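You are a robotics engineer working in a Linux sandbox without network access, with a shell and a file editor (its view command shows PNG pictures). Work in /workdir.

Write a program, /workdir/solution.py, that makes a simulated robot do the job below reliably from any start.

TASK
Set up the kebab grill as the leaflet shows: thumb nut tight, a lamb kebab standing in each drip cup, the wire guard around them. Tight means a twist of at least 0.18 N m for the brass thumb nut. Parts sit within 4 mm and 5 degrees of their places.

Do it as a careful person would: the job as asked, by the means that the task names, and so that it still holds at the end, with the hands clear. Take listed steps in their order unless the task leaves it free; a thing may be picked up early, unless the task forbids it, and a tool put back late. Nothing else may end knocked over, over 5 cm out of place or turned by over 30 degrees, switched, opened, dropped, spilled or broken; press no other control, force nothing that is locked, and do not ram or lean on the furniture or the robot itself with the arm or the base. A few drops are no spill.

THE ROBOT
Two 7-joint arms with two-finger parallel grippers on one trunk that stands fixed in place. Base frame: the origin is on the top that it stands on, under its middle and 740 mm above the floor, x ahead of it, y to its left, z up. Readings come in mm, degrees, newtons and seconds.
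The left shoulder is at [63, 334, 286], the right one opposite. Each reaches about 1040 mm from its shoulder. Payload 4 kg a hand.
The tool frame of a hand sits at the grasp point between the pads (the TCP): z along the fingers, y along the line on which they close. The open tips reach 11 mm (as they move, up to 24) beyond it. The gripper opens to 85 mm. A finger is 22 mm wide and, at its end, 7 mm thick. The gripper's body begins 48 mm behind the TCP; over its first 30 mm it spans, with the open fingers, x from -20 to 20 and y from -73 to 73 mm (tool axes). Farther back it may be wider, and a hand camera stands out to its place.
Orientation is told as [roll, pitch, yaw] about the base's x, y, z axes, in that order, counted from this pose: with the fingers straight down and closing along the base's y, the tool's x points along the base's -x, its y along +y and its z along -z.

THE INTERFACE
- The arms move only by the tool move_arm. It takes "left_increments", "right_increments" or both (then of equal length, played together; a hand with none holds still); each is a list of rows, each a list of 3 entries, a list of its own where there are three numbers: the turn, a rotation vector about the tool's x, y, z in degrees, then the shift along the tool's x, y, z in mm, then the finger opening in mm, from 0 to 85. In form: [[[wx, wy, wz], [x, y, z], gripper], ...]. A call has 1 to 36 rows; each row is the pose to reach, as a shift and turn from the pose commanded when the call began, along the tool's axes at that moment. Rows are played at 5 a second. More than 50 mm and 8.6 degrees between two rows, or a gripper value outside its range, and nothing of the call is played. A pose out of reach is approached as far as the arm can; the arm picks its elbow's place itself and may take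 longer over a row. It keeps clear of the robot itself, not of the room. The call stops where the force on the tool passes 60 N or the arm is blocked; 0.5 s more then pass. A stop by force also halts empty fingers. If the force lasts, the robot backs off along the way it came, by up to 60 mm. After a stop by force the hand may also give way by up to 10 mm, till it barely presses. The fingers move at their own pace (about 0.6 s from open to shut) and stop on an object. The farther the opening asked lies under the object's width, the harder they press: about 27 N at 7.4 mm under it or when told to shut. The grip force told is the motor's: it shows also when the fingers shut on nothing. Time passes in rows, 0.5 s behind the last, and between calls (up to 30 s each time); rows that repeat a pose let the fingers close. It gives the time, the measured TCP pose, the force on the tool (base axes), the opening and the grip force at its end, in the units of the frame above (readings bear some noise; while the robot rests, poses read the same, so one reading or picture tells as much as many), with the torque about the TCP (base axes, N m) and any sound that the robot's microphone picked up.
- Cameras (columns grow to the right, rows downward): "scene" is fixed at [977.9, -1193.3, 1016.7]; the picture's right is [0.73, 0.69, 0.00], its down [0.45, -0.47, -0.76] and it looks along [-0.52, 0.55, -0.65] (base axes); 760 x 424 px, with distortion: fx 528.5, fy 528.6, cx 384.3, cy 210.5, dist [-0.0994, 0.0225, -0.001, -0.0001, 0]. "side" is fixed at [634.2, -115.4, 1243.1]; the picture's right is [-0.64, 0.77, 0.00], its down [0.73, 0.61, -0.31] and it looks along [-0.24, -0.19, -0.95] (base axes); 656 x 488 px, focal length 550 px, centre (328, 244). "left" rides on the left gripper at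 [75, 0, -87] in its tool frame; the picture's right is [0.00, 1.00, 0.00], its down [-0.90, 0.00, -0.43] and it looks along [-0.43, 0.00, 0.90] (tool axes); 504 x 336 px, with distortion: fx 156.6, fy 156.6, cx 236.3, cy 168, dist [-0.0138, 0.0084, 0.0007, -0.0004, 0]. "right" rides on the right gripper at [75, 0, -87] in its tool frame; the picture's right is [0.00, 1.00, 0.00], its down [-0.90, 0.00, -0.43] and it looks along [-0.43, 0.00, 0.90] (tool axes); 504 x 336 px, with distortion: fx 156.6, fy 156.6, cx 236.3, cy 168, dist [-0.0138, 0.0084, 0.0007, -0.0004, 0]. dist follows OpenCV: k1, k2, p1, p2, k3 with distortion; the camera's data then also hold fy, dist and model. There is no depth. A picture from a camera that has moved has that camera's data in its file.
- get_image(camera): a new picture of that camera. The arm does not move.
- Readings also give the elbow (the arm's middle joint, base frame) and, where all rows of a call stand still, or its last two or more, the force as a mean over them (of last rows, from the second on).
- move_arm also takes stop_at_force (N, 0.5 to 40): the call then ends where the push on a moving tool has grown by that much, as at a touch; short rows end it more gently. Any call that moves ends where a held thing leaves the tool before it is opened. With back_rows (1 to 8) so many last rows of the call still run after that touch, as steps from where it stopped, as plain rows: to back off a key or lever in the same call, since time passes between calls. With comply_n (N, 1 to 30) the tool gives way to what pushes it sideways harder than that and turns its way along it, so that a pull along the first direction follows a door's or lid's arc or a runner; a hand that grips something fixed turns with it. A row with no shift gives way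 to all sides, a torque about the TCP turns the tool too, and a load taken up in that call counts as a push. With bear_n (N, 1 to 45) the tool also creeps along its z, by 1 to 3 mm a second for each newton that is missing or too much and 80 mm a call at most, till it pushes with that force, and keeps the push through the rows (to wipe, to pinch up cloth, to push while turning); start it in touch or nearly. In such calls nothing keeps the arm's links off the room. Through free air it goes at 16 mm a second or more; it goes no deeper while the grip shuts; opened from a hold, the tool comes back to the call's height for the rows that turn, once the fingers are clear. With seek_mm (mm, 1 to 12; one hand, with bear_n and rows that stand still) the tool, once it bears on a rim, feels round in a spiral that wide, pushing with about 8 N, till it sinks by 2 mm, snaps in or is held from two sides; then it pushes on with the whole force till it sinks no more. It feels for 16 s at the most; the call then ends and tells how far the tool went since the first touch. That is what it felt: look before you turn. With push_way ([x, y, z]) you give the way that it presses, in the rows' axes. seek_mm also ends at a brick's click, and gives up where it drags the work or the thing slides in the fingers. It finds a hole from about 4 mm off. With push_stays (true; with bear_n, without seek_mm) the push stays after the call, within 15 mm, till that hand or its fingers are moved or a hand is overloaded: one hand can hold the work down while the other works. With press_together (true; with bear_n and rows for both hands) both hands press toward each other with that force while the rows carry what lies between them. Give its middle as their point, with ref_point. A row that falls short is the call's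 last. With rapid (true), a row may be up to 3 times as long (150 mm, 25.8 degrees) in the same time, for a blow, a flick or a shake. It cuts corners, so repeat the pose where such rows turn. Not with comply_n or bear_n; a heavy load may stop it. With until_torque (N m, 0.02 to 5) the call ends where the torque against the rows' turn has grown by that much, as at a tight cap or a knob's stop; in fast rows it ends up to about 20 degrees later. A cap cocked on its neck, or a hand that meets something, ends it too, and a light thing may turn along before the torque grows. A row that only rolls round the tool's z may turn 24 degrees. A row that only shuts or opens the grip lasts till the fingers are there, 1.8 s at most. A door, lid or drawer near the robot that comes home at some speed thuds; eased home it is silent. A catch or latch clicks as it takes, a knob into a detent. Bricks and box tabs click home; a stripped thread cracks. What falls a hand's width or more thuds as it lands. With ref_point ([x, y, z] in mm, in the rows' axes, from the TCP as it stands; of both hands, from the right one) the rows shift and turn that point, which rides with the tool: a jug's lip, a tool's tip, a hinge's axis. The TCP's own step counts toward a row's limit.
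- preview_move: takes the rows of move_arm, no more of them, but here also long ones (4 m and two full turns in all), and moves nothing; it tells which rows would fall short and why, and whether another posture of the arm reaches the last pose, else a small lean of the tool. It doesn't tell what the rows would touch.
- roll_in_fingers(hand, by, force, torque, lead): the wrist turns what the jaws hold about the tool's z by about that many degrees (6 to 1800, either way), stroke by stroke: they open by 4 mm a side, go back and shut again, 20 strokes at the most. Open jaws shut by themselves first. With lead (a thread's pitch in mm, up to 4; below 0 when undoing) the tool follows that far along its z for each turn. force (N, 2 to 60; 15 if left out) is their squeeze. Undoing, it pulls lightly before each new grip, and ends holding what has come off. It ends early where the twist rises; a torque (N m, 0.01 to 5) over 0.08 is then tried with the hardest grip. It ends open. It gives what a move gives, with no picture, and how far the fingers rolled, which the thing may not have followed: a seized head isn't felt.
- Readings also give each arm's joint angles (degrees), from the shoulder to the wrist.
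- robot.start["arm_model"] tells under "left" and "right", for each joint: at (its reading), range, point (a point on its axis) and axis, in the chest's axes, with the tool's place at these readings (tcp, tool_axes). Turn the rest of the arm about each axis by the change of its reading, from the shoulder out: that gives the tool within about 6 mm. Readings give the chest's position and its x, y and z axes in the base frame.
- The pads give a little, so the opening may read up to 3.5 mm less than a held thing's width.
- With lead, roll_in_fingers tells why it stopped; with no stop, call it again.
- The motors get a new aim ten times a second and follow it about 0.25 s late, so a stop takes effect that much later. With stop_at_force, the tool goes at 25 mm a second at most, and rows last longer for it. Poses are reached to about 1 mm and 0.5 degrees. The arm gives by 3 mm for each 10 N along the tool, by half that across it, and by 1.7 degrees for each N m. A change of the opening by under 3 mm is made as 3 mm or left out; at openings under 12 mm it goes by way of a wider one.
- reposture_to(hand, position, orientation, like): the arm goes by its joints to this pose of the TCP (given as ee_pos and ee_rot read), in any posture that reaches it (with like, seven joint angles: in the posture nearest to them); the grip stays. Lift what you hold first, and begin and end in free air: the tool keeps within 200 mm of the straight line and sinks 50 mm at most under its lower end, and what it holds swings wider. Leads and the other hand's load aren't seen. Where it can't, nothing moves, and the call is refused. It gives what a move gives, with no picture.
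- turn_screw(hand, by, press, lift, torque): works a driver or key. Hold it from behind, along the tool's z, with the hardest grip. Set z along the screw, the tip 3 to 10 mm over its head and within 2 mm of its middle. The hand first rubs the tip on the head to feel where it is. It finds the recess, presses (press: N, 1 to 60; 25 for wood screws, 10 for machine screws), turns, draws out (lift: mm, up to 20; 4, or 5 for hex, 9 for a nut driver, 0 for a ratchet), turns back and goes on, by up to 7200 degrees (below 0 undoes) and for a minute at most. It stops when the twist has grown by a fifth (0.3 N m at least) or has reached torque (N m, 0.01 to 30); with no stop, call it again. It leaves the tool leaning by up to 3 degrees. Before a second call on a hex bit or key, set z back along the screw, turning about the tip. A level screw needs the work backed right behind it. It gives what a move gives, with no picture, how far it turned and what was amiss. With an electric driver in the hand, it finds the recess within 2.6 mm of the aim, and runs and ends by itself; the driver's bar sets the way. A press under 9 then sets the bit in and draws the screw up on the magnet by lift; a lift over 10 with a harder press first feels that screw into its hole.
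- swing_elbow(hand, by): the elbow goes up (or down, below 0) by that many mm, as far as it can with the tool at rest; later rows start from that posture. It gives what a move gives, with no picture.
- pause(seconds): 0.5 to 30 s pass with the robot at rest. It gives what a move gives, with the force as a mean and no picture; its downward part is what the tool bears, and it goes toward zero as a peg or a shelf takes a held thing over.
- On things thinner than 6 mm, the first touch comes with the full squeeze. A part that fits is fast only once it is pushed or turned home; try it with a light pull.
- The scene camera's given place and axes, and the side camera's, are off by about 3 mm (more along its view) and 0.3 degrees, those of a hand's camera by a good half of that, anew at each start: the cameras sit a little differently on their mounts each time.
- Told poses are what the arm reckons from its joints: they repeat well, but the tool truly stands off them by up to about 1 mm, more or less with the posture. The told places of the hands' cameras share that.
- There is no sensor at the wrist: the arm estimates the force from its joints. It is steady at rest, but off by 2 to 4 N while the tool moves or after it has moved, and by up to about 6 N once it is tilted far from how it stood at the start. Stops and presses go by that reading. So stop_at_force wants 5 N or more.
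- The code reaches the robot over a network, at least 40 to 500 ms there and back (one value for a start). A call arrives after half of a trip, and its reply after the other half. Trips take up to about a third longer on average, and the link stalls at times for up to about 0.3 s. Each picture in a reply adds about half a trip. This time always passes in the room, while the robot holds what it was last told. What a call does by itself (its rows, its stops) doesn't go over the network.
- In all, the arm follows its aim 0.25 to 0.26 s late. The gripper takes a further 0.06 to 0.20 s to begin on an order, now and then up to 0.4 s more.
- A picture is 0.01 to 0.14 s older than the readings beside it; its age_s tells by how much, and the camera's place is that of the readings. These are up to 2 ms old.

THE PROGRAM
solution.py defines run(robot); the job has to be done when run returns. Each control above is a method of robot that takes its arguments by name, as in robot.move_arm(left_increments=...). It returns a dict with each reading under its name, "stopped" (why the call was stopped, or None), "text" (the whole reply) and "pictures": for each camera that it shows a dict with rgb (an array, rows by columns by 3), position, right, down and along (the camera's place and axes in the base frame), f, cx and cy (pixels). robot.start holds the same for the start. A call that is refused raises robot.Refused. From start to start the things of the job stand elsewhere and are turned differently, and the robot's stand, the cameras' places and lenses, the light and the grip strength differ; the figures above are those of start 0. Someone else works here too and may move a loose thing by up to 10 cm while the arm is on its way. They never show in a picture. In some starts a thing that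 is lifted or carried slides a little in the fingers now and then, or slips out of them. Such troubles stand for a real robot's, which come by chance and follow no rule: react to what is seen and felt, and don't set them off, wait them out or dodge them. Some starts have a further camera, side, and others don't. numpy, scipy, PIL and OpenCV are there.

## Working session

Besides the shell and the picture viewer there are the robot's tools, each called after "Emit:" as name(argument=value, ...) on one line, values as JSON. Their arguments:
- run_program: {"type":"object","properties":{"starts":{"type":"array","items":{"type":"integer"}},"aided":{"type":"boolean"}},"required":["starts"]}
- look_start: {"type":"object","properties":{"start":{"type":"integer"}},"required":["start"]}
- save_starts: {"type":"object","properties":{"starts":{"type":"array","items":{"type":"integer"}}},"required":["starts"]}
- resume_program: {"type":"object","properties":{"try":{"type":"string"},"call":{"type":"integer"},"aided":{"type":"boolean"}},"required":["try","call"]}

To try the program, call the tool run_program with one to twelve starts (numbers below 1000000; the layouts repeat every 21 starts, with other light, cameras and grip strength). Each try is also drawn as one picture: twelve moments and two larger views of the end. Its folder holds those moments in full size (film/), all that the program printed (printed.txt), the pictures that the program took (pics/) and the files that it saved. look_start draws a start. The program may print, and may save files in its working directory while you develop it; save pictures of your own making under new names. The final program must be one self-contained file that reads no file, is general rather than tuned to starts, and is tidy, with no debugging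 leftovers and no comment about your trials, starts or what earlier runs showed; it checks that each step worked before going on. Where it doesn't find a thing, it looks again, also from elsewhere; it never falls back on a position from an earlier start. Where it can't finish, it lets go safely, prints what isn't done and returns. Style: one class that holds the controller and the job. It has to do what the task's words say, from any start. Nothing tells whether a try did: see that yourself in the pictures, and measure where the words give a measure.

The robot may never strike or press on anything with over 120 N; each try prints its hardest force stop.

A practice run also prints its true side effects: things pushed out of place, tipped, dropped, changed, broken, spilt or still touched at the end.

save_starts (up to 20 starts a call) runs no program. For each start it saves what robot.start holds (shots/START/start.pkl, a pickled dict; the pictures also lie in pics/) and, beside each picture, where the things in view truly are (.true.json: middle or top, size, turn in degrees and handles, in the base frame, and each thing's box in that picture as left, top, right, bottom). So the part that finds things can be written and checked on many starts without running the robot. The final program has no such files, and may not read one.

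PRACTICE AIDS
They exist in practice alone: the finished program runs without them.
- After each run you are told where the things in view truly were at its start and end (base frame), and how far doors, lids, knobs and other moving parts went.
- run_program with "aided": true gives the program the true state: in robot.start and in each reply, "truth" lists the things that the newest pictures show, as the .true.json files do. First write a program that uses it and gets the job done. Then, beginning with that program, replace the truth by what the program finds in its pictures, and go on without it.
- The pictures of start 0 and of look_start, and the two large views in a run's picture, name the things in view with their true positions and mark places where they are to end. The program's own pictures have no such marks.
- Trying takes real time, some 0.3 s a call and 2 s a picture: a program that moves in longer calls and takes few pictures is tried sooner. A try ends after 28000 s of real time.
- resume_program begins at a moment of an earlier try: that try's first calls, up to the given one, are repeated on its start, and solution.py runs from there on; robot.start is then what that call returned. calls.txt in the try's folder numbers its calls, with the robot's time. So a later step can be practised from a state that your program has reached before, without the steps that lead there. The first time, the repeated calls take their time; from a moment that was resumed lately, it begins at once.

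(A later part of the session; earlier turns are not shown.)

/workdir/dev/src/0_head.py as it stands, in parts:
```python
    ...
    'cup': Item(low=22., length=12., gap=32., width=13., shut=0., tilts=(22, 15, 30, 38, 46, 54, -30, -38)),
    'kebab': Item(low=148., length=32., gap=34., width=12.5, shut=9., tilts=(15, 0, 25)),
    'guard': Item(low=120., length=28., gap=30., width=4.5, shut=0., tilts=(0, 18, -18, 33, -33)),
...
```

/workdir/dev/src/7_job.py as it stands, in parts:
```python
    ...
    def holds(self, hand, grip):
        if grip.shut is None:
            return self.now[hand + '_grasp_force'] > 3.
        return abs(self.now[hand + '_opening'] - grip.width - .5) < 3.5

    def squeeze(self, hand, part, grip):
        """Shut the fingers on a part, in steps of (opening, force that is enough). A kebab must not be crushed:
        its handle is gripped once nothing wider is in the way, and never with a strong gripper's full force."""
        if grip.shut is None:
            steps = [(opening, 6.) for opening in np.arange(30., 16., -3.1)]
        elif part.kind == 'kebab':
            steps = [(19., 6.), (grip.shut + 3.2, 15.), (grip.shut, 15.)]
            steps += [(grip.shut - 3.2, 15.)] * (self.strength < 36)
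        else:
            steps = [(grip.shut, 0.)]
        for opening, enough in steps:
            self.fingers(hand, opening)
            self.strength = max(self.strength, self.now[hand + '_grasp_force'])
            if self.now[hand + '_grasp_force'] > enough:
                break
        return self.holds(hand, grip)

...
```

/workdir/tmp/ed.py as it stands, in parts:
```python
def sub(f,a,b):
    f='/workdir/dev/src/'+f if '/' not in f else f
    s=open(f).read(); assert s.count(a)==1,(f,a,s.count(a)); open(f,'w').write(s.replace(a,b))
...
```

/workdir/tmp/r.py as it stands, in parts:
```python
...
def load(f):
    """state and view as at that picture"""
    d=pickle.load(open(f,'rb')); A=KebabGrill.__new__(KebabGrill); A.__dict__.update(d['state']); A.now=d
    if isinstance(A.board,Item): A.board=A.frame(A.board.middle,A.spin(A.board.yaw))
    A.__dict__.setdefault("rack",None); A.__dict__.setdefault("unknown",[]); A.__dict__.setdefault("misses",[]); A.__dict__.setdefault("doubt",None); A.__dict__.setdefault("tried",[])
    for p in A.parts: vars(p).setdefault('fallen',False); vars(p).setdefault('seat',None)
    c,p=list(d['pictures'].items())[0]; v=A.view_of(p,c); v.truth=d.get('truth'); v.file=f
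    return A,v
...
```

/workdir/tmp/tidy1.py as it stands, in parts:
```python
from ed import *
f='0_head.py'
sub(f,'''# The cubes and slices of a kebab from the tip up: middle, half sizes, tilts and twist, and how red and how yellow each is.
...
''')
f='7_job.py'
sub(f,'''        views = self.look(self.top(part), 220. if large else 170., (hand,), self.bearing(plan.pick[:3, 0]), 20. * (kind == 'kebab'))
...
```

```bash
cd /workdir; cp -r dev/src dev/src_045; cd tmp; cat > e46.py <<'EOF'
from ed import sub, put
J='7_job.py'
sub(J, """        if grip.shut is None:
            return self.now[hand + '_grasp_force'] > 3.
        return abs(self.now[hand + '_opening'] - grip.width - .5) < 3.5
""", """        fits = grip.shut is None or abs(self.now[hand + '_opening'] - grip.width - .5) < 3.5
        return fits and self.now[hand + '_grasp_force'] > 3.
""")
sub(J, """        its handle is gripped once nothing wider is in the way, and never with a strong gripper's full force.\"\"\"
""", """        its handle is gripped once nothing wider is in the way, and a strong gripper is asked for less.\"\"\"
""")
sub(J, """            steps = [(19., 6.), (grip.shut + 3.2, 15.), (grip.shut, 15.)]
            steps += [(grip.shut - 3.2, 15.)] * (self.strength < 36)
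""", """            steps = [(19., 6.), (grip.shut - 2.8 * (self.strength < 36), 0.)]
""")
sub('0_head.py', "width=12.5, shut=9., tilts", "width=12.5, shut=9.8, tilts")
EOF
cat ed.py; python e46.py; cd ..; diff -r dev/src dev/src_045; python dev/build.py; cat dev/trace.py | head -120; cat tmp/t19.py
```

```text
def sub(f,a,b):
    f='/workdir/dev/src/'+f if '/' not in f else f
    s=open(f).read(); assert s.count(a)==1,(f,a,s.count(a)); open(f,'w').write(s.replace(a,b))
def put(f,name,text):
    """replace method `name` (with decorators) by text"""
    import re
    f='/workdir/dev/src/'+f; s=open(f).read()
    m=re.search(r'(    @\w+\n)?    def '+name+r'\(.*?(?=\n\n    (?:def |@|# -)|\n\n\ndef |\n*\Z)',s,re.S); assert m,name
    rest=s[m.end():]
    s=s[:m.start()]+text.strip('\n')+rest if text.strip() else s[:m.start()]+rest.lstrip('\n')
    open(f,'w').write(s if s.endswith('\n') else s+'\n')
diff -r dev/src/0_head.py dev/src_045/0_head.py
81c81
<     'kebab': Item(low=148., length=32., gap=34., width=12.5, shut=9.8, tilts=(15, 0, 25)),
---
>     'kebab': Item(low=148., length=32., gap=34., width=12.5, shut=9., tilts=(15, 0, 25)),
diff -r dev/src/7_job.py dev/src_045/7_job.py
5,6c5,7
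<         fits = grip.shut is None or abs(self.now[hand + '_opening'] - grip.width - .5) < 3.5
<         return fits and self.now[hand + '_grasp_force'] > 3.
---
>         if grip.shut is None:
>             return self.now[hand + '_grasp_force'] > 3.
>         return abs(self.now[hand + '_opening'] - grip.width - .5) < 3.5
10c11
<         its handle is gripped once nothing wider is in the way, and a strong gripper is asked for less."""
---
>         its handle is gripped once nothing wider is in the way, and never with a strong gripper's full force."""
14c15,16
<             steps = [(19., 6.), (grip.shut - 2.8 * (self.strength < 36), 0.)]
---
>             steps = [(19., 6.), (grip.shut + 3.2, 15.), (grip.shut, 15.)]
>             steps += [(grip.shut - 3.2, 15.)] * (self.strength < 36)


# ======== development tracing ========
def _trace():
    import pickle, time, sys
    np.set_printoptions(precision=1, suppress=True, linewidth=220)
    K = KebabGrill
    count, last = [0], [None]
    LOG = open("log.txt", "w")

    def say(s, *a):
        print(file=LOG, flush=True, *[f"[{s.now['time']:.0f}|{time.process_time():.0f}]", *a])

    def pp(p):
        return f"{p.kind}{p.pose[:3, 3]}/{np.degrees(np.arccos(np.clip(p.pose[2, 2], -1, 1))):.0f}"

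    def wrap(name, after):
        old = getattr(K, name)

        def new(s, *a, **k):
            pre = {id(x): (x.pose.copy(), getattr(x, 'hold', np.eye(4)).copy()) for x in a if isinstance(x, Item) and hasattr(x, 'kind')}
            try:
                r = old(s, *a, **k)
            except Exception as e:
                if not hasattr(e, 'told'):
                    say(s, '!!', name, 'raised', repr(e)[:300])
                    e.told = 1
                    if not isinstance(e, RuntimeError):
                        import traceback
                        say(s, traceback.format_exc())
                raise
            after(s, r, pre, *a, **k)
            return r
        setattr(K, name, new)

    def snap(s, camera):
        r = s.robot.get_image(camera=camera)
        s.now = {**s.now, **r}
        count[0] += 1
        f, names = sys._getframe(1), []
        while f:
            if f.f_code.co_name not in ('new', '<listcomp>', 'look'):
                names.append(f.f_code.co_name)
                kind = f.f_locals.get('kind')
                if f.f_code.co_name == 'bring':
                    names = names[:1] + [str(kind)]
                    break
            f = f.f_back
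        else:
            names = names[:1]
        state = {k: v for k, v in s.__dict__.items() if k not in ('robot', 'now')}
        now = {k: v for k, v in s.now.items() if k not in ('pictures', 'arm_model')}
        pickle.dump(dict(now, pictures=r['pictures'], truth=r.get('truth'), state=state), open(f"{count[0]:03d}_{'_'.join(names)}.pkl", 'wb'))
        v = s.view_of(r['pictures'][camera], camera)
        v.n = count[0]
        last[0] = v
        return v
    K.snap = snap

    def scores(s, p, views):
        return np.array([100 * s.shows([v], p.kind, p.pose) for v in views]).round()

    def held(s, h):
        L = s.now
        return f"op {L[h + '_opening']} F {L[h + '_force']} stop {(L['stopped'] or '')[:90]}"

    def slab(f):
        return None if f is None else (f[:2, 3].round().tolist(), round(float(KebabGrill.bearing(f[:3, 0]))))

    wrap('find_grill', lambda s, r, pre, *a: say(s, 'grill', s.grill, round(s.front, 1)))
    wrap('calibrate', lambda s, r, pre, h, v: say(s, 'cal', h, len(v), s.mount[h][:3, 3], s.grill, round(s.front, 1)))
    wrap('fit_anyhow', lambda s, r, pre, v, k, p, keep: say(s, 'anyhow', count[0], len(v), pp(s.part(k, *r)), 'mid', s.middle(s.part(k, *r)), '%.2f' % r[1]))
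    wrap('choose', lambda s, r, pre, k: say(s, '== choose', pp(r.part), f'seat {r.goal.seat}' if r.goal.final else 'RELAY ' + pp(s.part(k, r.put @ np.linalg.inv(r.grip.local), 0)), r.hand,
                                         f'score {r.score:.1f} lean {np.degrees(np.arccos(min(1, -r.pick[2, 2]))):.0f}>{np.degrees(np.arccos(min(1, -r.put[2, 2]))):.0f}', 'ODD w%.0f' % r.grip.width if r.grip.gap != GRIPS[r.part.kind].gap or r.grip.pivot != GRIPS[r.part.kind].low else ''))
    wrap('examine', lambda s, r, pre, p, v: say(s, 'examine', [x.n for x in v], pp(p), 'moved', p.pose[:3, 3] - pre[id(p)][0][:3, 3], scores(s, p, v)))
    wrap('take', lambda s, r, pre, pl: say(s, 'take', 'ok' if r else '!! REPLAN', held(s, pl.hand)))
    wrap('find_hole', lambda s, r, pre, v, n: say(s, 'hole', count[0], r - n))
    wrap('refit_hold', lambda s, r, pre, p, v: say(s, 'hold', v.n, 'foot moved', p.hold[:3, 3] - pre[id(p)][1][:3, 3], 'turned', s.swing(pre[id(p)][1][:3, 2], p.hold[:3, 2]), round(100 * s.match(v, p.kind, (v.tool @ p.hold)[None], .7)[0]),
                                                     'score %.0f' % p.score * (p.kind == 'kebab'), '!! WEAK' * bool(p.kind == 'kebab' and p.score < 14)))
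    wrap('track', lambda s, r, pre, v: say(s, 'track', v and v[0].n, s.grill, '%.1f went %.1f' % (s.front, r), '!! MOVED' * bool(r > 5)))
    wrap('lower', lambda s, r, pre, h, g, z, st: (r or z < 0) and say(s, 'lower', 'height %.1f' % s.height(h, g), held(s, h)[:60], '' if s.height(h, g) < PLACES[s.load[h].kind].slack else '!! HIGH'))
    wrap('feel_in', lambda s, r, pre, h: say(s, 'seek', [l for l in s.now['text'].split('\n') if 'first touch' in l], held(s, h)))
    wrap('seated', lambda s, r, pre, p: say(s, 'seated', count[0], pp(p), p.pose[:3, 3] - s.goal(p.kind, p.seat).pose[:3, 3], scores(s, p, [last[0]]), '' if r else '!! NOT SEATED'))
    wrap('tighten', lambda s, r, pre, h, p: say(s, 'tight', r, s.now[h + '_ee_pos'], s.now[h + '_joint angles']))
    wrap('follow', lambda s, r, pre, h, g: r or say(s, '!! no way', h, s.aim[h][:3, 3], g[:3, 3]))
    wrap('still_there', lambda s, r, pre, p, v: r or say(s, '-- gone', pp(p), scores(s, p, v)))
    wrap('survey', lambda s, r, pre: say(s, 'parts', slab(s.board), slab(s.rack), ' '.join(f'{pp(p)}:{p.score:.2f}' for p in s.parts)))
    wrap('search', lambda s, r, pre, p: say(s, '-- search', p, count[0], 'fallen', [pp(p) for p in s.parts if p.fallen and not p.placed], 'missing', [k for k in PLACES if s.missing(k)]))
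    for name in ('unload', 'set_down'):
        wrap(name, lambda s, r, pre, *a, name=name: say(s, '--', name, count[0], s.doubt and pp(s.doubt)))
    wrap('fit_lean', lambda s, r, pre, v, u: say(s, 'lean %.1f score %.1f' % (np.degrees(np.arccos(r[0][2, 2])), r[1]), '!! WEAK' * bool(r[1] < 6)))
    wrap('bring', lambda *a: None)
    wrap('work', lambda *a: None)
    wrap('wander', lambda s, r, pre, *a: say(s, 'wander', None if r is None else len(r)))
    play0, run0 = K.play, K.run

    class Cap(BaseException):
        pass

    def play(s, *a, **k):
        if s.now['time'] > CAP:
            raise Cap()
        return play0(s, *a, **k)

    def run(s):
        try:
            run0(s)
        except Cap:
            print('TIME CAP')
    K.play, K.run = play, run
    wrap('run', lambda s, r, pre: say(s, 'END', ' '.join(f'{k}:{s.wanted(k)}' for k in PLACES)))


CAP = 2600
_trace()
from r import *
for d in sorted(glob.glob('/workdir/runs/044_*')):
    o=[]
    for f in sorted(glob.glob(d+'/*_lift_kebab.pkl')):
        D=pickle.load(open(f,'rb')); c=list(D['pictures'])[0]
        o.append(f"{c[0]}{D[c+'_grasp_force']:.0f}/{D[c+'_opening']:.1f}")
    g=''
    for f in sorted(glob.glob(d+'/*_sight_[cn][au][pt].pkl'))[:3]:
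        D=pickle.load(open(f,'rb')); c=list(D['pictures'])[0]; g+=f" {c[0]}{D[c+'_grasp_force']:.0f}"
    print(d[14:],g,'|',' '.join(o))
```

```bash
cd /workdir/tmp; cat > t20.py <<'EOF'
from r import *
import collections
lo=collections.defaultdict(list)
for d in sorted(glob.glob('/workdir/runs/04[24]_*')):
    for f in sorted(glob.glob(d+'/*_sight_*.pkl')+glob.glob(d+'/*_lift_*.pkl')):
        D=pickle.load(open(f,'rb')); c=list(D['pictures'])[0]
        L=D['state']['load'][c]
        lo[L.kind].append((round(D[c+'_grasp_force'],1),D[c+'_opening'],f[14:]))
for k,v in lo.items(): print(k,len(v),sorted(v)[:5])
EOF
python t20.py; df -h /workdir | tail -1
```

```text
ring 24 [(17.1, 49.6, '042_start114/029_sight_ring.pkl'), (17.2, 50.4, '042_start113/029_sight_ring.pkl'), (19.3, 50.7, '044_start60/030_sight_ring.pkl'), (20.2, 50.8, '042_start106/029_sight_ring.pkl'), (21.7, 51.1, '044_start119/029_sight_ring.pkl')]
tube 24 [(13.9, 43.9, '044_start60/036_sight_tube.pkl'), (17.6, 44.4, '042_start113/033_sight_tube.pkl'), (17.7, 44.5, '042_start114/033_sight_tube.pkl'), (18.9, 44.4, '042_start115/033_sight_tube.pkl'), (20.4, 45.2, '044_start119/035_sight_tube.pkl')]
cap 24 [(22.2, 49.7, '044_start117/035_sight_cap.pkl'), (23.5, 49.1, '044_start121/043_sight_cap.pkl'), (24.7, 49.9, '044_start119/039_sight_cap.pkl'), (25.0, 49.7, '044_start60/040_sight_cap.pkl'), (25.7, 50.2, '042_start109/037_sight_cap.pkl')]
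nut 24 [(22.7, 28.1, '044_start117/039_sight_nut.pkl'), (23.5, 27.6, '044_start121/047_sight_nut.pkl'), (24.7, 29.9, '044_start60/044_sight_nut.pkl'), (24.8, 30.0, '044_start119/043_sight_nut.pkl'), (25.7, 28.7, '042_start109/041_sight_nut.pkl')]
cup 168 [(22.2, 13.7, '044_start117/062_sight_cup.pkl'), (22.3, 13.7, '044_start117/058_sight_cup.pkl'), (22.6, 13.7, '044_start117/066_sight_cup.pkl'), (22.8, 12.1, '044_start117/050_sight_cup.pkl'), (23.1, 13.7, '044_start117/054_sight_cup.pkl')]
kebab 344 [(0.0, 12.0, '044_start120/072_lift_kebab.pkl'), (0.0, 12.0, '044_start120/075_sight_kebab.pkl'), (0.0, 12.5, '044_start110/131_sight_kebab.pkl'), (0.1, 12.0, '044_start120/073_sight_kebab.pkl'), (0.1, 12.5, '044_start110/130_lift_kebab.pkl')]
guard 50 [(18.5, 3.2, '044_start117/124_sight_guard.pkl'), (18.7, 3.2, '044_start117/123_lift_guard.pkl'), (19.4, 3.2, '044_start121/141_sight_guard.pkl'), (19.7, 3.2, '044_start121/140_lift_guard.pkl'), (20.0, 3.1, '044_start60/138_lift_guard.pkl')]
/dev/vda        252G   13G   69G  16% /
```

Emit:
run_program(starts=[107,110,120,126,127,128,129,130,131,132,133,134], aided=true)

```text
start 107: the program ran to its end; ended at 1252 s after 642 calls; force stops 0; side effects: none; picture: runs/046_start107/film.png
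truly, at the start (base frame, mm): orange grill base middle [243.0, -292.0, 102.0], turned 89.0 degrees; ceramic ring middle [145.0, -490.0, 14.0], turned 110.0 degrees; glass tube middle [245.0, -841.0, 23.0], turned 180.0 degrees; tube cap middle [223.0, -524.0, 17.0], turned -95.0 degrees; drip cup middle [404.0, -757.0, 21.0], turned 179.0 degrees; lamb kebab middle [383.0, -129.0, 100.0], turned 90.0 degrees; drip cup middle [417.0, -627.0, 27.0], turned -69.0 degrees; lamb kebab middle [323.0, -132.0, 100.0], turned 140.0 degrees; drip cup middle [375.0, -553.0, 27.0], turned 90.0 degrees; lamb kebab middle [263.0, -129.0, 100.0], turned -170.0 degrees; drip cup middle [450.0, -313.0, 17.0], turned -48.0 degrees; lamb kebab middle [207.0, -133.0, 100.0], turned -120.0 degrees; drip cup middle [321.0, -639.0, 27.0], turned 62.0 degrees; lamb kebab middle [357.0, -81.0, 100.0], turned -70.0 degrees; drip cup middle [156.0, -613.0, 22.0], turned -175.0 degrees; lamb kebab middle [297.0, -77.0, 100.0], turned -20.0 degrees
truly, at the end (base frame, mm): orange grill base middle [305.0, -290.0, 102.0], turned 91.0 degrees; ceramic ring middle [305.0, -290.0, 56.0], turned 60.0 degrees; glass tube middle [306.0, -289.0, 123.0], turned -3.0 degrees; tube cap middle [305.0, -290.0, 189.0], turned 18.0 degrees; drip cup middle [288.0, -223.0, 65.0], turned 132.0 degrees; lamb kebab middle [378.0, -290.0, 148.0], turned 91.0 degrees; drip cup middle [291.0, -357.0, 65.0], turned -88.0 degrees; lamb kebab middle [346.0, -339.0, 148.0], turned 109.0 degrees; drip cup middle [373.0, -289.0, 65.0], turned 81.0 degrees; lamb kebab middle [350.0, -237.0, 148.0], turned -159.0 degrees; drip cup middle [244.0, -262.0, 65.0], turned 31.0 degrees; lamb kebab middle [244.0, -320.0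, 148.0], turned -129.0 degrees; drip cup middle [347.0, -236.0, 65.0], turned 74.0 degrees; lamb kebab middle [286.0, -227.0, 148.0], turned 72.0 degrees; drip cup middle [244.0, -320.0, 65.0], turned 104.0 degrees; lamb kebab middle [244.0, -262.0, 148.0], turned 41.0 degrees

start 110: the program ran to its end; ended at 1203 s after 629 calls; force stops 0; side effects: none; picture: runs/046_start110/film.png
truly, at the start (base frame, mm): orange grill base middle [245.0, 0.0, 102.0], turned 90.0 degrees; ceramic ring middle [215.0, -179.0, 19.0], turned 90.0 degrees; glass tube middle [274.0, -487.0, 65.0], turned -142.0 degrees; tube cap middle [152.0, -268.0, 9.0], turned 178.0 degrees; drip cup middle [401.0, -390.0, 27.0], turned -177.0 degrees; lamb kebab middle [383.0, 171.0, 100.0], turned 90.0 degrees; drip cup middle [372.0, -493.0, 17.0], turned 128.0 degrees; lamb kebab middle [323.0, 168.0, 100.0], turned 140.0 degrees; drip cup middle [375.0, -253.0, 27.0], turned 90.0 degrees; lamb kebab middle [263.0, 171.0, 100.0], turned -170.0 degrees; drip cup middle [436.0, -151.0, 21.0], turned -103.0 degrees; lamb kebab middle [207.0, 167.0, 100.0], turned -120.0 degrees; drip cup middle [279.0, -397.0, 27.0], turned 94.0 degrees; lamb kebab middle [357.0, 219.0, 100.0], turned -70.0 degrees; drip cup middle [176.0, -341.0, 27.0], turned -175.0 degrees; lamb kebab middle [297.0, 223.0, 100.0], turned -20.0 degrees
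truly, at the end (base frame, mm): orange grill base middle [245.0, 0.0, 102.0], turned 90.0 degrees; ceramic ring middle [246.0, 0.0, 56.0], turned -70.0 degrees; glass tube middle [245.0, 0.0, 123.0], turned -12.0 degrees; tube cap middle [245.0, 0.0, 189.0], turned 177.0 degrees; drip cup middle [185.0, 30.0, 65.0], turned -28.0 degrees; lamb kebab middle [293.0, -54.0, 148.0], turned 99.0 degrees; drip cup middle [230.0, -67.0, 65.0], turned 148.0 degrees; lamb kebab middle [286.0, 54.0, 148.0], turned 160.0 degrees; drip cup middle [288.0, -53.0, 65.0], turned -121.0 degrees; lamb kebab middle [314.0, -3.0, 148.0], turned -160.0 degrees; drip cup middle [313.0, 1.0, 65.0], turned -101.0 degrees; lamb kebab middle [179.0, -33.0, 148.0], turned -140.0 degrees; drip cup middle [183.0, -30.0, 65.0], turned -89.0 degrees; lamb kebab middle [180.0, 27.0, 148.0], turned -150.0 degrees; drip cup middle [288.0, 53.0, 65.0], turned 169.0 degrees; lamb kebab middle [234.0, -65.0, 148.0], turned -160.0 degrees

start 120: the program ran to its end; ended at 1225 s after 580 calls; force stops 0; side effects: none; picture: runs/046_start120/film.png
truly, at the start (base frame, mm): orange grill base middle [345.0, -300.0, 102.0], turned 90.0 degrees; ceramic ring middle [242.0, -487.0, 9.0], turned -2.0 degrees; glass tube middle [294.0, -673.0, 75.0], turned -25.0 degrees; tube cap middle [315.0, -553.0, 17.0], turned 90.0 degrees; drip cup middle [534.0, -685.0, 22.0], turned -137.0 degrees; lamb kebab middle [483.0, -129.0, 100.0], turned 90.0 degrees; drip cup middle [296.0, -781.0, 17.0], turned -27.0 degrees; lamb kebab middle [423.0, -132.0, 100.0], turned 140.0 degrees; drip cup middle [475.0, -553.0, 27.0], turned 90.0 degrees; lamb kebab middle [363.0, -129.0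, 100.0], turned -170.0 degrees; drip cup middle [544.0, -498.0, 17.0], turned -19.0 degrees; lamb kebab middle [307.0, -133.0, 100.0], turned -120.0 degrees; drip cup middle [410.0, -635.0, 27.0], turned -150.0 degrees; lamb kebab middle [457.0, -81.0, 100.0], turned -70.0 degrees; drip cup middle [406.0, -793.0, 17.0], turned 145.0 degrees; lamb kebab middle [397.0, -77.0, 100.0], turned -20.0 degrees
truly, at the end (base frame, mm): orange grill base middle [345.0, -300.0, 102.0], turned 90.0 degrees; ceramic ring middle [345.0, -300.0, 56.0], turned -52.0 degrees; glass tube middle [346.0, -299.0, 123.0], turned 4.0 degrees; tube cap middle [346.0, -300.0, 189.0], turned -170.0 degrees; drip cup middle [330.0, -233.0, 65.0], turned 129.0 degrees; lamb kebab middle [390.0, -242.0, 148.0], turned 31.0 degrees; drip cup middle [414.0, -301.0, 65.0], turned 122.0 degrees; lamb kebab middle [393.0, -355.0, 148.0], turned 160.0 degrees; drip cup middle [387.0, -246.0, 65.0], turned 80.0 degrees; lamb kebab middle [415.0, -295.0, 148.0], turned 111.0 degrees; drip cup middle [388.0, -354.0, 65.0], turned -70.0 degrees; lamb kebab middle [282.0, -326.0, 148.0], turned -141.0 degrees; drip cup middle [284.0, -270.0, 65.0], turned -70.0 degrees; lamb kebab middle [329.0, -231.0, 148.0], turned -100.0 degrees; drip cup middle [283.0, -330.0, 65.0], turned -5.0 degrees; lamb kebab middle [334.0, -366.0, 148.0], turned -40.0 degrees

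start 126: the program ran to its end; ended at 1372 s after 628 calls; force stops 0; side effects: none; picture: runs/046_start126/film.png
truly, at the start (base frame, mm): orange grill base middle [245.0, -250.0, 102.0], turned 90.0 degrees; ceramic ring middle [215.0, -429.0, 19.0], turned 90.0 degrees; glass tube middle [215.0, -651.0, 75.0], turned 90.0 degrees; tube cap middle [141.0, -486.0, 7.0], turned -152.0 degrees; drip cup middle [381.0, -707.0, 18.0], turned 43.0 degrees; lamb kebab middle [383.0, -79.0, 100.0], turned 90.0 degrees; drip cup middle [418.0, -583.0, 27.0], turned -111.0 degrees; lamb kebab middle [323.0, -82.0, 100.0], turned 140.0 degrees; drip cup middle [375.0, -503.0, 27.0], turned 90.0 degrees; lamb kebab middle [263.0, -79.0, 100.0], turned -170.0 degrees; drip cup middle [455.0, -317.0, 17.0], turned -89.0 degrees; lamb kebab middle [207.0, -83.0, 100.0], turned -120.0 degrees; drip cup middle [298.0, -682.0, 27.0], turned -149.0 degrees; lamb kebab middle [357.0, -31.0, 100.0], turned -70.0 degrees; drip cup middle [131.0, -666.0, 17.0], turned -108.0 degrees; lamb kebab middle [297.0, -27.0, 100.0], turned -20.0 degrees
truly, at the end (base frame, mm): orange grill base middle [245.0, -250.0, 102.0], turned 90.0 degrees; ceramic ring middle [244.0, -250.0, 56.0], turned 161.0 degrees; glass tube middle [244.0, -250.0, 123.0], turned 0.0 degrees; tube cap middle [245.0, -250.0, 189.0], turned -72.0 degrees; drip cup middle [288.0, -302.0, 65.0], turned 110.0 degrees; lamb kebab middle [283.0, -197.0, 148.0], turned -110.0 degrees; drip cup middle [183.0, -220.0, 65.0], turned -29.0 degrees; lamb kebab middle [288.0, -301.0, 148.0], turned 109.0 degrees; drip cup middle [313.0, -250.0, 65.0], turned 160.0 degrees; lamb kebab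 middle [310.0, -250.0, 148.0], turned -160.0 degrees; drip cup middle [230.0, -183.0, 65.0], turned 9.0 degrees; lamb kebab middle [188.0, -220.0, 148.0], turned 59.0 degrees; drip cup middle [229.0, -316.0, 65.0], turned -118.0 degrees; lamb kebab middle [227.0, -181.0, 148.0], turned 51.0 degrees; drip cup middle [183.0, -281.0, 65.0], turned -156.0 degrees; lamb kebab middle [181.0, -277.0, 148.0], turned -20.0 degrees

start 127: the program ran to its end; ended at 1689 s after 772 calls; force stops 0; side effects: kebab0 broken; kebab3 broken; picture: runs/046_start127/film.png
truly, at the start (base frame, mm): orange grill base middle [295.0, -300.0, 102.0], turned 90.0 degrees; ceramic ring middle [194.0, -484.0, 9.0], turned -20.0 degrees; glass tube middle [186.0, -611.0, 65.0], turned 93.0 degrees; tube cap middle [282.0, -503.0, 17.0], turned 93.0 degrees; drip cup middle [400.0, -792.0, 17.0], turned 35.0 degrees; lamb kebab middle [433.0, -129.0, 100.0], turned 90.0 degrees; drip cup middle [463.0, -644.0, 27.0], turned -145.0 degrees; lamb kebab middle [373.0, -132.0, 100.0], turned 140.0 degrees; drip cup middle [425.0, -553.0, 27.0], turned 90.0 degrees; lamb kebab middle [313.0, -129.0, 100.0], turned -170.0 degrees; drip cup middle [487.0, -486.0, 18.0], turned 163.0 degrees; lamb kebab middle [257.0, -133.0, 100.0], turned -120.0 degrees; drip cup middle [296.0, -703.0, 27.0], turned 84.0 degrees; lamb kebab middle [407.0, -81.0, 100.0], turned -70.0 degrees; drip cup middle [246.0, -794.0, 17.0], turned -96.0 degrees; lamb kebab middle [347.0, -77.0, 100.0], turned -20.0 degrees
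truly, at the end (base frame, mm): orange grill base middle [295.0, -300.0, 102.0], turned 90.0 degrees; ceramic ring middle [296.0, -300.0, 56.0], turned -80.0 degrees; glass tube middle [295.0, -301.0, 123.0], turned 13.0 degrees; tube cap middle [294.0, -300.0, 189.0], turned -127.0 degrees; drip cup middle [234.0, -330.0, 65.0], turned 100.0 degrees; lamb kebab middle [344.0, -246.0, 148.0], turned 40.0 degrees; drip cup middle [338.0, -246.0, 65.0], turned -162.0 degrees; lamb kebab middle [340.0, -356.0, 148.0], turned 110.0 degrees; drip cup middle [364.0, -301.0, 65.0], turned 161.0 degrees; lamb kebab middle [361.0, -302.0, 148.0], turned 110.0 degrees; drip cup middle [280.0, -233.0, 65.0], turned -129.0 degrees; lamb kebab middle [235.0, -265.0, 148.0], turned -50.0 degrees; drip cup middle [234.0, -270.0, 65.0], turned -36.0 degrees; lamb kebab middle [279.0, -236.0, 148.0], turned -105.0 degrees; drip cup middle [280.0, -367.0, 65.0], turned -50.0 degrees; lamb kebab middle [277.0, -363.0, 148.0], turned 160.0 degrees
Not done: 1 guard (the guard is not to be had)

start 128: the program ran to its end; ended at 1310 s after 652 calls; force stops 0; side effects: none; picture: runs/046_start128/film.png
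truly, at the start (base frame, mm): orange grill base middle [243.0, -292.0, 102.0], turned 89.0 degrees; ceramic ring middle [145.0, -490.0, 14.0], turned 110.0 degrees; glass tube middle [245.0, -841.0, 23.0], turned 180.0 degrees; tube cap middle [223.0, -524.0, 17.0], turned -95.0 degrees; drip cup middle [404.0, -757.0, 21.0], turned 179.0 degrees; lamb kebab middle [383.0, -129.0, 100.0], turned 90.0 degrees; drip cup middle [417.0, -627.0, 27.0], turned -69.0 degrees; lamb kebab middle [323.0, -132.0, 100.0], turned 140.0 degrees; drip cup middle [375.0, -553.0, 27.0], turned 90.0 degrees; lamb kebab middle [263.0, -129.0, 100.0], turned -170.0 degrees; drip cup middle [450.0, -313.0, 17.0], turned -48.0 degrees; lamb kebab middle [207.0, -133.0, 100.0], turned -120.0 degrees; drip cup middle [321.0, -639.0, 27.0], turned 62.0 degrees; lamb kebab middle [357.0, -81.0, 100.0], turned -70.0 degrees; drip cup middle [156.0, -613.0, 22.0], turned -175.0 degrees; lamb kebab middle [297.0, -77.0, 100.0], turned -20.0 degrees
truly, at the end (base frame, mm): orange grill base middle [243.0, -292.0, 102.0], turned 89.0 degrees; ceramic ring middle [244.0, -293.0, 56.0], turned 59.0 degrees; glass tube middle [243.0, -292.0, 123.0], turned -134.0 degrees; tube cap middle [243.0, -292.0, 189.0], turned -86.0 degrees; drip cup middle [229.0, -225.0, 65.0], turned -135.0 degrees; lamb kebab middle [288.0, -236.0, 148.0], turned 107.0 degrees; drip cup middle [286.0, -239.0, 65.0], turned -51.0 degrees; lamb kebab middle [283.0, -342.0, 148.0], turned 109.0 degrees; drip cup middle [227.0, -359.0, 65.0], turned 69.0 degrees; lamb kebab middle [311.0, -297.0, 148.0], turned -100.0 degrees; drip cup middle [312.0, -293.0, 65.0], turned -10.0 degrees; lamb kebab middle [183.0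, -317.0, 148.0], turned -141.0 degrees; drip cup middle [285.0, -346.0, 65.0], turned 170.0 degrees; lamb kebab middle [230.0, -223.0, 148.0], turned 59.0 degrees; drip cup middle [181.0, -262.0, 65.0], turned -70.0 degrees; lamb kebab middle [224.0, -361.0, 148.0], turned 169.0 degrees

start 129: the program ran to its end; ended at 1417 s after 701 calls; force stops 0; side effects: none; picture: runs/046_start129/film.png
truly, at the start (base frame, mm): orange grill base middle [195.0, 150.0, 102.0], turned 90.0 degrees; ceramic ring middle [165.0, -29.0, 19.0], turned 90.0 degrees; glass tube middle [204.0, -246.0, 75.0], turned -99.0 degrees; tube cap middle [165.0, -103.0, 17.0], turned 90.0 degrees; drip cup middle [273.0, -268.0, 27.0], turned 82.0 degrees; lamb kebab middle [333.0, 321.0, 100.0], turned 90.0 degrees; drip cup middle [222.0, -350.0, 17.0], turned 28.0 degrees; lamb kebab middle [273.0, 318.0, 100.0], turned 140.0 degrees; drip cup middle [325.0, -103.0, 27.0], turned 90.0 degrees; lamb kebab middle [213.0, 321.0, 100.0], turned -170.0 degrees; drip cup middle [403.0, -72.0, 17.0], turned 38.0 degrees; lamb kebab middle [157.0, 317.0, 100.0], turned -120.0 degrees; drip cup middle [85.0, -162.0, 17.0], turned 118.0 degrees; lamb kebab middle [307.0, 369.0, 100.0], turned -70.0 degrees; drip cup middle [245.0, -177.0, 27.0], turned 90.0 degrees; lamb kebab middle [247.0, 373.0, 100.0], turned -20.0 degrees
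truly, at the end (base frame, mm): orange grill base middle [195.0, 150.0, 102.0], turned 90.0 degrees; ceramic ring middle [194.0, 150.0, 56.0], turned 150.0 degrees; glass tube middle [195.0, 150.0, 123.0], turned -60.0 degrees; tube cap middle [195.0, 149.0, 189.0], turned -23.0 degrees; drip cup middle [237.0, 203.0, 65.0], turned 43.0 degrees; lamb kebab middle [241.0, 205.0, 148.0], turned 153.0 degrees; drip cup middle [133.0, 179.0, 65.0], turned -146.0 degrees; lamb kebab middle [235.0, 94.0, 148.0], turned 170.0 degrees; drip cup middle [181.0, 83.0, 65.0], turned -1.0 degrees; lamb kebab middle [182.0, 88.0, 148.0], turned 109.0 degrees; drip cup middle [180.0, 217.0, 65.0], turned 7.0 degrees; lamb kebab middle [129.0, 182.0, 148.0], turned 109.0 degrees; drip cup middle [237.0, 98.0, 65.0], turned 60.0 degrees; lamb kebab middle [130.0, 123.0, 148.0], turned -166.0 degrees; drip cup middle [133.0, 119.0, 65.0], turned -37.0 degrees; lamb kebab middle [267.0, 146.0, 148.0], turned -89.0 degrees

start 130: the program ran to its end; ended at 1470 s after 755 calls; force stops 0; side effects: kebab1 on the floor; picture: runs/046_start130/film.png
truly, at the start (base frame, mm): orange grill base middle [343.0, -292.0, 102.0], turned 94.0 degrees; ceramic ring middle [315.0, -479.0, 19.0], turned 90.0 degrees; glass tube middle [244.0, -732.0, 65.0], turned -50.0 degrees; tube cap middle [242.0, -498.0, 7.0], turned 178.0 degrees; drip cup middle [526.0, -753.0, 22.0], turned -82.0 degrees; lamb kebab middle [483.0, -129.0, 100.0], turned 90.0 degrees; drip cup middle [451.0, -764.0, 17.0], turned -137.0 degrees; lamb kebab middle [423.0, -132.0, 100.0], turned 140.0 degrees; drip cup middle [537.0, -564.0, 18.0], turned 19.0 degrees; lamb kebab middle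 [363.0, -129.0, 100.0], turned -170.0 degrees; drip cup middle [551.0, -452.0, 17.0], turned -176.0 degrees; lamb kebab middle [307.0, -133.0, 100.0], turned -120.0 degrees; drip cup middle [362.0, -729.0, 27.0], turned -121.0 degrees; lamb kebab middle [457.0, -81.0, 100.0], turned -70.0 degrees; drip cup middle [446.0, -649.0, 27.0], turned -11.0 degrees; lamb kebab middle [397.0, -77.0, 100.0], turned -20.0 degrees
truly, at the end (base frame, mm): orange grill base middle [343.0, -292.0, 102.0], turned 94.0 degrees; ceramic ring middle [344.0, -292.0, 56.0], turned 174.0 degrees; glass tube middle [343.0, -292.0, 123.0], turned 52.0 degrees; tube cap middle [343.0, -292.0, 189.0], turned -68.0 degrees; drip cup middle [322.0, -227.0, 65.0], turned -46.0 degrees; lamb kebab middle [388.0, -338.0, 148.0], turned 74.0 degrees; drip cup middle [284.0, -326.0, 65.0], turned -86.0 degrees; lamb kebab middle [686.0, -147.0, -727.0], turned 129.0 degrees; drip cup middle [411.0, -288.0, 65.0], turned 6.0 degrees; lamb kebab middle [379.0, -239.0, 148.0], turned -136.0 degrees; drip cup middle [382.0, -235.0, 65.0], turned -116.0 degrees; lamb kebab middle [330.0, -358.0, 148.0], turned 164.0 degrees; drip cup middle [334.0, -360.0, 65.0], turned -71.0 degrees; lamb kebab middle [320.0, -227.0, 148.0], turned -106.0 degrees; drip cup middle [280.0, -268.0, 65.0], turned 23.0 degrees; lamb kebab middle [276.0, -265.0, 148.0], turned 155.0 degrees
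Not done: 1 kebab, 1 guard (the kebab is not to be had)

start 131: the program ran to its end; ended at 1651 s after 680 calls; force stops 0; side effects: none; picture: runs/046_start131/film.png
truly, at the start (base frame, mm): orange grill base middle [245.0, 0.0, 102.0], turned 90.0 degrees; ceramic ring middle [215.0, -179.0, 19.0], turned 90.0 degrees; glass tube middle [274.0, -487.0, 65.0], turned -142.0 degrees; tube cap middle [152.0, -268.0, 9.0], turned 178.0 degrees; drip cup middle [401.0, -390.0, 27.0], turned -177.0 degrees; lamb kebab middle [383.0, 171.0, 100.0], turned 90.0 degrees; drip cup middle [372.0, -493.0, 17.0], turned 128.0 degrees; lamb kebab middle [323.0, 168.0, 100.0], turned 140.0 degrees; drip cup middle [375.0, -253.0, 27.0], turned 90.0 degrees; lamb kebab middle [263.0, 171.0, 100.0], turned -170.0 degrees; drip cup middle [436.0, -151.0, 21.0], turned -103.0 degrees; lamb kebab middle [207.0, 167.0, 100.0], turned -120.0 degrees; drip cup middle [279.0, -397.0, 27.0], turned 94.0 degrees; lamb kebab middle [357.0, 219.0, 100.0], turned -70.0 degrees; drip cup middle [176.0, -341.0, 27.0], turned -175.0 degrees; lamb kebab middle [297.0, 223.0, 100.0], turned -20.0 degrees
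truly, at the end (base frame, mm): orange grill base middle [179.0, 11.0, 102.0], turned 85.0 degrees; ceramic ring middle [178.0, 11.0, 56.0], turned 85.0 degrees; glass tube middle [178.0, 11.0, 123.0], turned -126.0 degrees; tube cap middle [179.0, 10.0, 189.0], turned -176.0 degrees; drip cup middle [226.0, 61.0, 65.0], turned -124.0 degrees; lamb kebab middle [221.0, -47.0, 148.0], turned 105.0 degrees; drip cup middle [121.0, 46.0, 65.0], turned -34.0 degrees; lamb kebab middle [163.0, -57.0, 148.0], turned -5.0 degrees; drip cup middle [116.0, -14.0, 65.0], turned -94.0 degrees; lamb kebab middle [249.0, 8.0, 148.0], turned 56.0 degrees; drip cup middle [170.0, 78.0, 65.0], turned 34.0 degrees; lamb kebab middle [116.0, 44.0, 148.0], turned -94.0 degrees; drip cup middle [159.0, -55.0, 65.0], turned -50.0 degrees; lamb kebab middle [113.0, -12.0, 148.0], turned -34.0 degrees; drip cup middle [246.0, 5.0, 65.0], turned 150.0 degrees; lamb kebab middle [168.0, 83.0, 148.0], turned -135.0 degrees

start 132: the program ran to its end; ended at 1715 s after 776 calls; force stops 0; side effects: none; picture: runs/046_start132/film.png
truly, at the start (base frame, mm): orange grill base middle [244.0, -301.0, 102.0], turned 90.0 degrees; ceramic ring middle [215.0, -479.0, 19.0], turned 90.0 degrees; glass tube middle [66.0, -629.0, 22.0], turned -86.0 degrees; tube cap middle [145.0, -540.0, 7.0], turned -118.0 degrees; drip cup middle [300.0, -699.0, 27.0], turned 134.0 degrees; lamb kebab middle [383.0, -129.0, 100.0], turned 90.0 degrees; drip cup middle [216.0, -780.0, 17.0], turned 109.0 degrees; lamb kebab middle [323.0, -132.0, 100.0], turned 140.0 degrees; drip cup middle [375.0, -553.0, 27.0], turned 90.0 degrees; lamb kebab middle [263.0, -129.0, 100.0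], turned -170.0 degrees; drip cup middle [437.0, -491.0, 18.0], turned 178.0 degrees; lamb kebab middle [207.0, -133.0, 100.0], turned -120.0 degrees; drip cup middle [315.0, -781.0, 17.0], turned 132.0 degrees; lamb kebab middle [357.0, -81.0, 100.0], turned -70.0 degrees; drip cup middle [295.0, -627.0, 27.0], turned 90.0 degrees; lamb kebab middle [297.0, -77.0, 100.0], turned -20.0 degrees
truly, at the end (base frame, mm): orange grill base middle [244.0, -301.0, 102.0], turned 90.0 degrees; ceramic ring middle [245.0, -301.0, 56.0], turned 120.0 degrees; glass tube middle [245.0, -300.0, 123.0], turned -158.0 degrees; tube cap middle [244.0, -301.0, 189.0], turned -25.0 degrees; drip cup middle [287.0, -248.0, 65.0], turned -100.0 degrees; lamb kebab middle [285.0, -248.0, 148.0], turned -153.0 degrees; drip cup middle [229.0, -368.0, 65.0], turned 38.0 degrees; lamb kebab middle [284.0, -353.0, 148.0], turned 109.0 degrees; drip cup middle [313.0, -301.0, 65.0], turned -151.0 degrees; lamb kebab middle [311.0, -304.0, 148.0], turned -170.0 degrees; drip cup middle [229.0, -234.0, 65.0], turned -151.0 degrees; lamb kebab middle [178.0, -334.0, 148.0], turned -140.0 degrees; drip cup middle [182.0, -331.0, 65.0], turned 38.0 degrees; lamb kebab middle [230.0, -233.0, 148.0], turned 59.0 degrees; drip cup middle [287.0, -355.0, 65.0], turned 169.0 degrees; lamb kebab middle [186.0, -268.0, 148.0], turned 10.0 degrees

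start 133: the program ran to its end; ended at 1312 s after 697 calls; force stops 0; side effects: none; picture: runs/046_start133/film.png
truly, at the start (base frame, mm): orange grill base middle [295.0, -300.0, 102.0], turned 90.0 degrees; ceramic ring middle [265.0, -479.0, 19.0], turned 90.0 degrees; glass tube middle [244.0, -835.0, 22.0], turned -179.0 degrees; tube cap middle [267.0, -574.0, 17.0], turned -148.0 degrees; drip cup middle [434.0, -798.0, 17.0], turned -71.0 degrees; lamb kebab middle [433.0, -129.0, 100.0], turned 90.0 degrees; drip cup middle [425.0, -627.0, 27.0], turned 90.0 degrees; lamb kebab middle [373.0, -132.0, 100.0], turned 140.0 degrees; drip cup middle [450.0, -559.0, 27.0], turned 160.0 degrees; lamb kebab middle [313.0, -129.0, 100.0], turned -170.0 degrees; drip cup middle [484.0, -483.0, 21.0], turned -16.0 degrees; lamb kebab middle [257.0, -133.0, 100.0], turned -120.0 degrees; drip cup middle [415.0, -697.0, 27.0], turned -46.0 degrees; lamb kebab middle [407.0, -81.0, 100.0], turned -70.0 degrees; drip cup middle [194.0, -604.0, 17.0], turned 88.0 degrees; lamb kebab middle [347.0, -77.0, 100.0], turned -20.0 degrees
truly, at the end (base frame, mm): orange grill base middle [295.0, -300.0, 102.0], turned 90.0 degrees; ceramic ring middle [295.0, -301.0, 56.0], turned 50.0 degrees; glass tube middle [294.0, -300.0, 123.0], turned 66.0 degrees; tube cap middle [295.0, -300.0, 189.0], turned -49.0 degrees; drip cup middle [280.0, -367.0, 65.0], turned -171.0 degrees; lamb kebab middle [339.0, -244.0, 148.0], turned 30.0 degrees; drip cup middle [363.0, -300.0, 65.0], turned -153.0 degrees; lamb kebab middle [341.0, -357.0, 148.0], turned 120.0 degrees; drip cup middle [337.0, -247.0, 65.0], turned -81.0 degrees; lamb kebab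 middle [365.0, -298.0, 148.0], turned 109.0 degrees; drip cup middle [280.0, -233.0, 65.0], turned -96.0 degrees; lamb kebab middle [229.0, -329.0, 148.0], turned -130.0 degrees; drip cup middle [338.0, -353.0, 65.0], turned 49.0 degrees; lamb kebab middle [280.0, -238.0, 148.0], turned -100.0 degrees; drip cup middle [233.0, -330.0, 65.0], turned 18.0 degrees; lamb kebab middle [233.0, -276.0, 148.0], turned -19.0 degrees

start 134: the program ran to its end; ended at 1464 s after 642 calls; force stops 0; side effects: none; picture: runs/046_start134/film.png
truly, at the start (base frame, mm): orange grill base middle [245.0, -300.0, 102.0], turned 90.0 degrees; ceramic ring middle [142.0, -583.0, 9.0], turned -47.0 degrees; glass tube middle [232.0, -697.0, 75.0], turned -167.0 degrees; tube cap middle [151.0, -489.0, 9.0], turned -49.0 degrees; drip cup middle [408.0, -757.0, 18.0], turned -129.0 degrees; lamb kebab middle [384.0, -134.0, 100.0], turned 87.0 degrees; drip cup middle [228.0, -789.0, 17.0], turned -59.0 degrees; lamb kebab middle [324.0, -133.0, 100.0], turned 137.0 degrees; drip cup middle [434.0, -548.0, 22.0], turned 97.0 degrees; lamb kebab middle [264.0, -127.0, 100.0], turned -173.0 degrees; drip cup middle [442.0, -359.0, 17.0], turned 5.0 degrees; lamb kebab middle [208.0, -128.0, 100.0], turned -123.0 degrees; drip cup middle [311.0, -717.0, 27.0], turned 113.0 degrees; lamb kebab middle [361.0, -85.0, 100.0], turned -73.0 degrees; drip cup middle [152.0, -667.0, 18.0], turned 62.0 degrees; lamb kebab middle [302.0, -77.0, 100.0], turned -23.0 degrees
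truly, at the end (base frame, mm): orange grill base middle [245.0, -300.0, 102.0], turned 90.0 degrees; ceramic ring middle [246.0, -299.0, 56.0], turned -117.0 degrees; glass tube middle [246.0, -299.0, 123.0], turned 14.0 degrees; tube cap middle [245.0, -299.0, 189.0], turned -97.0 degrees; drip cup middle [229.0, -365.0, 65.0], turned 130.0 degrees; lamb kebab middle [293.0, -353.0, 148.0], turned 136.0 degrees; drip cup middle [288.0, -246.0, 65.0], turned -8.0 degrees; lamb kebab middle [229.0, -237.0, 148.0], turned -23.0 degrees; drip cup middle [230.0, -233.0, 65.0], turned -70.0 degrees; lamb kebab middle [310.0, -298.0, 148.0], turned 105.0 degrees; drip cup middle [314.0, -300.0, 65.0], turned 60.0 degrees; lamb kebab middle [180.0, -328.0, 148.0], turned -134.0 degrees; drip cup middle [288.0, -353.0, 65.0], turned 171.0 degrees; lamb kebab middle [288.0, -250.0, 148.0], turned -34.0 degrees; drip cup middle [184.0, -329.0, 65.0], turned 99.0 degrees; lamb kebab middle [185.0, -269.0, 148.0], turned -3.0 degrees
```

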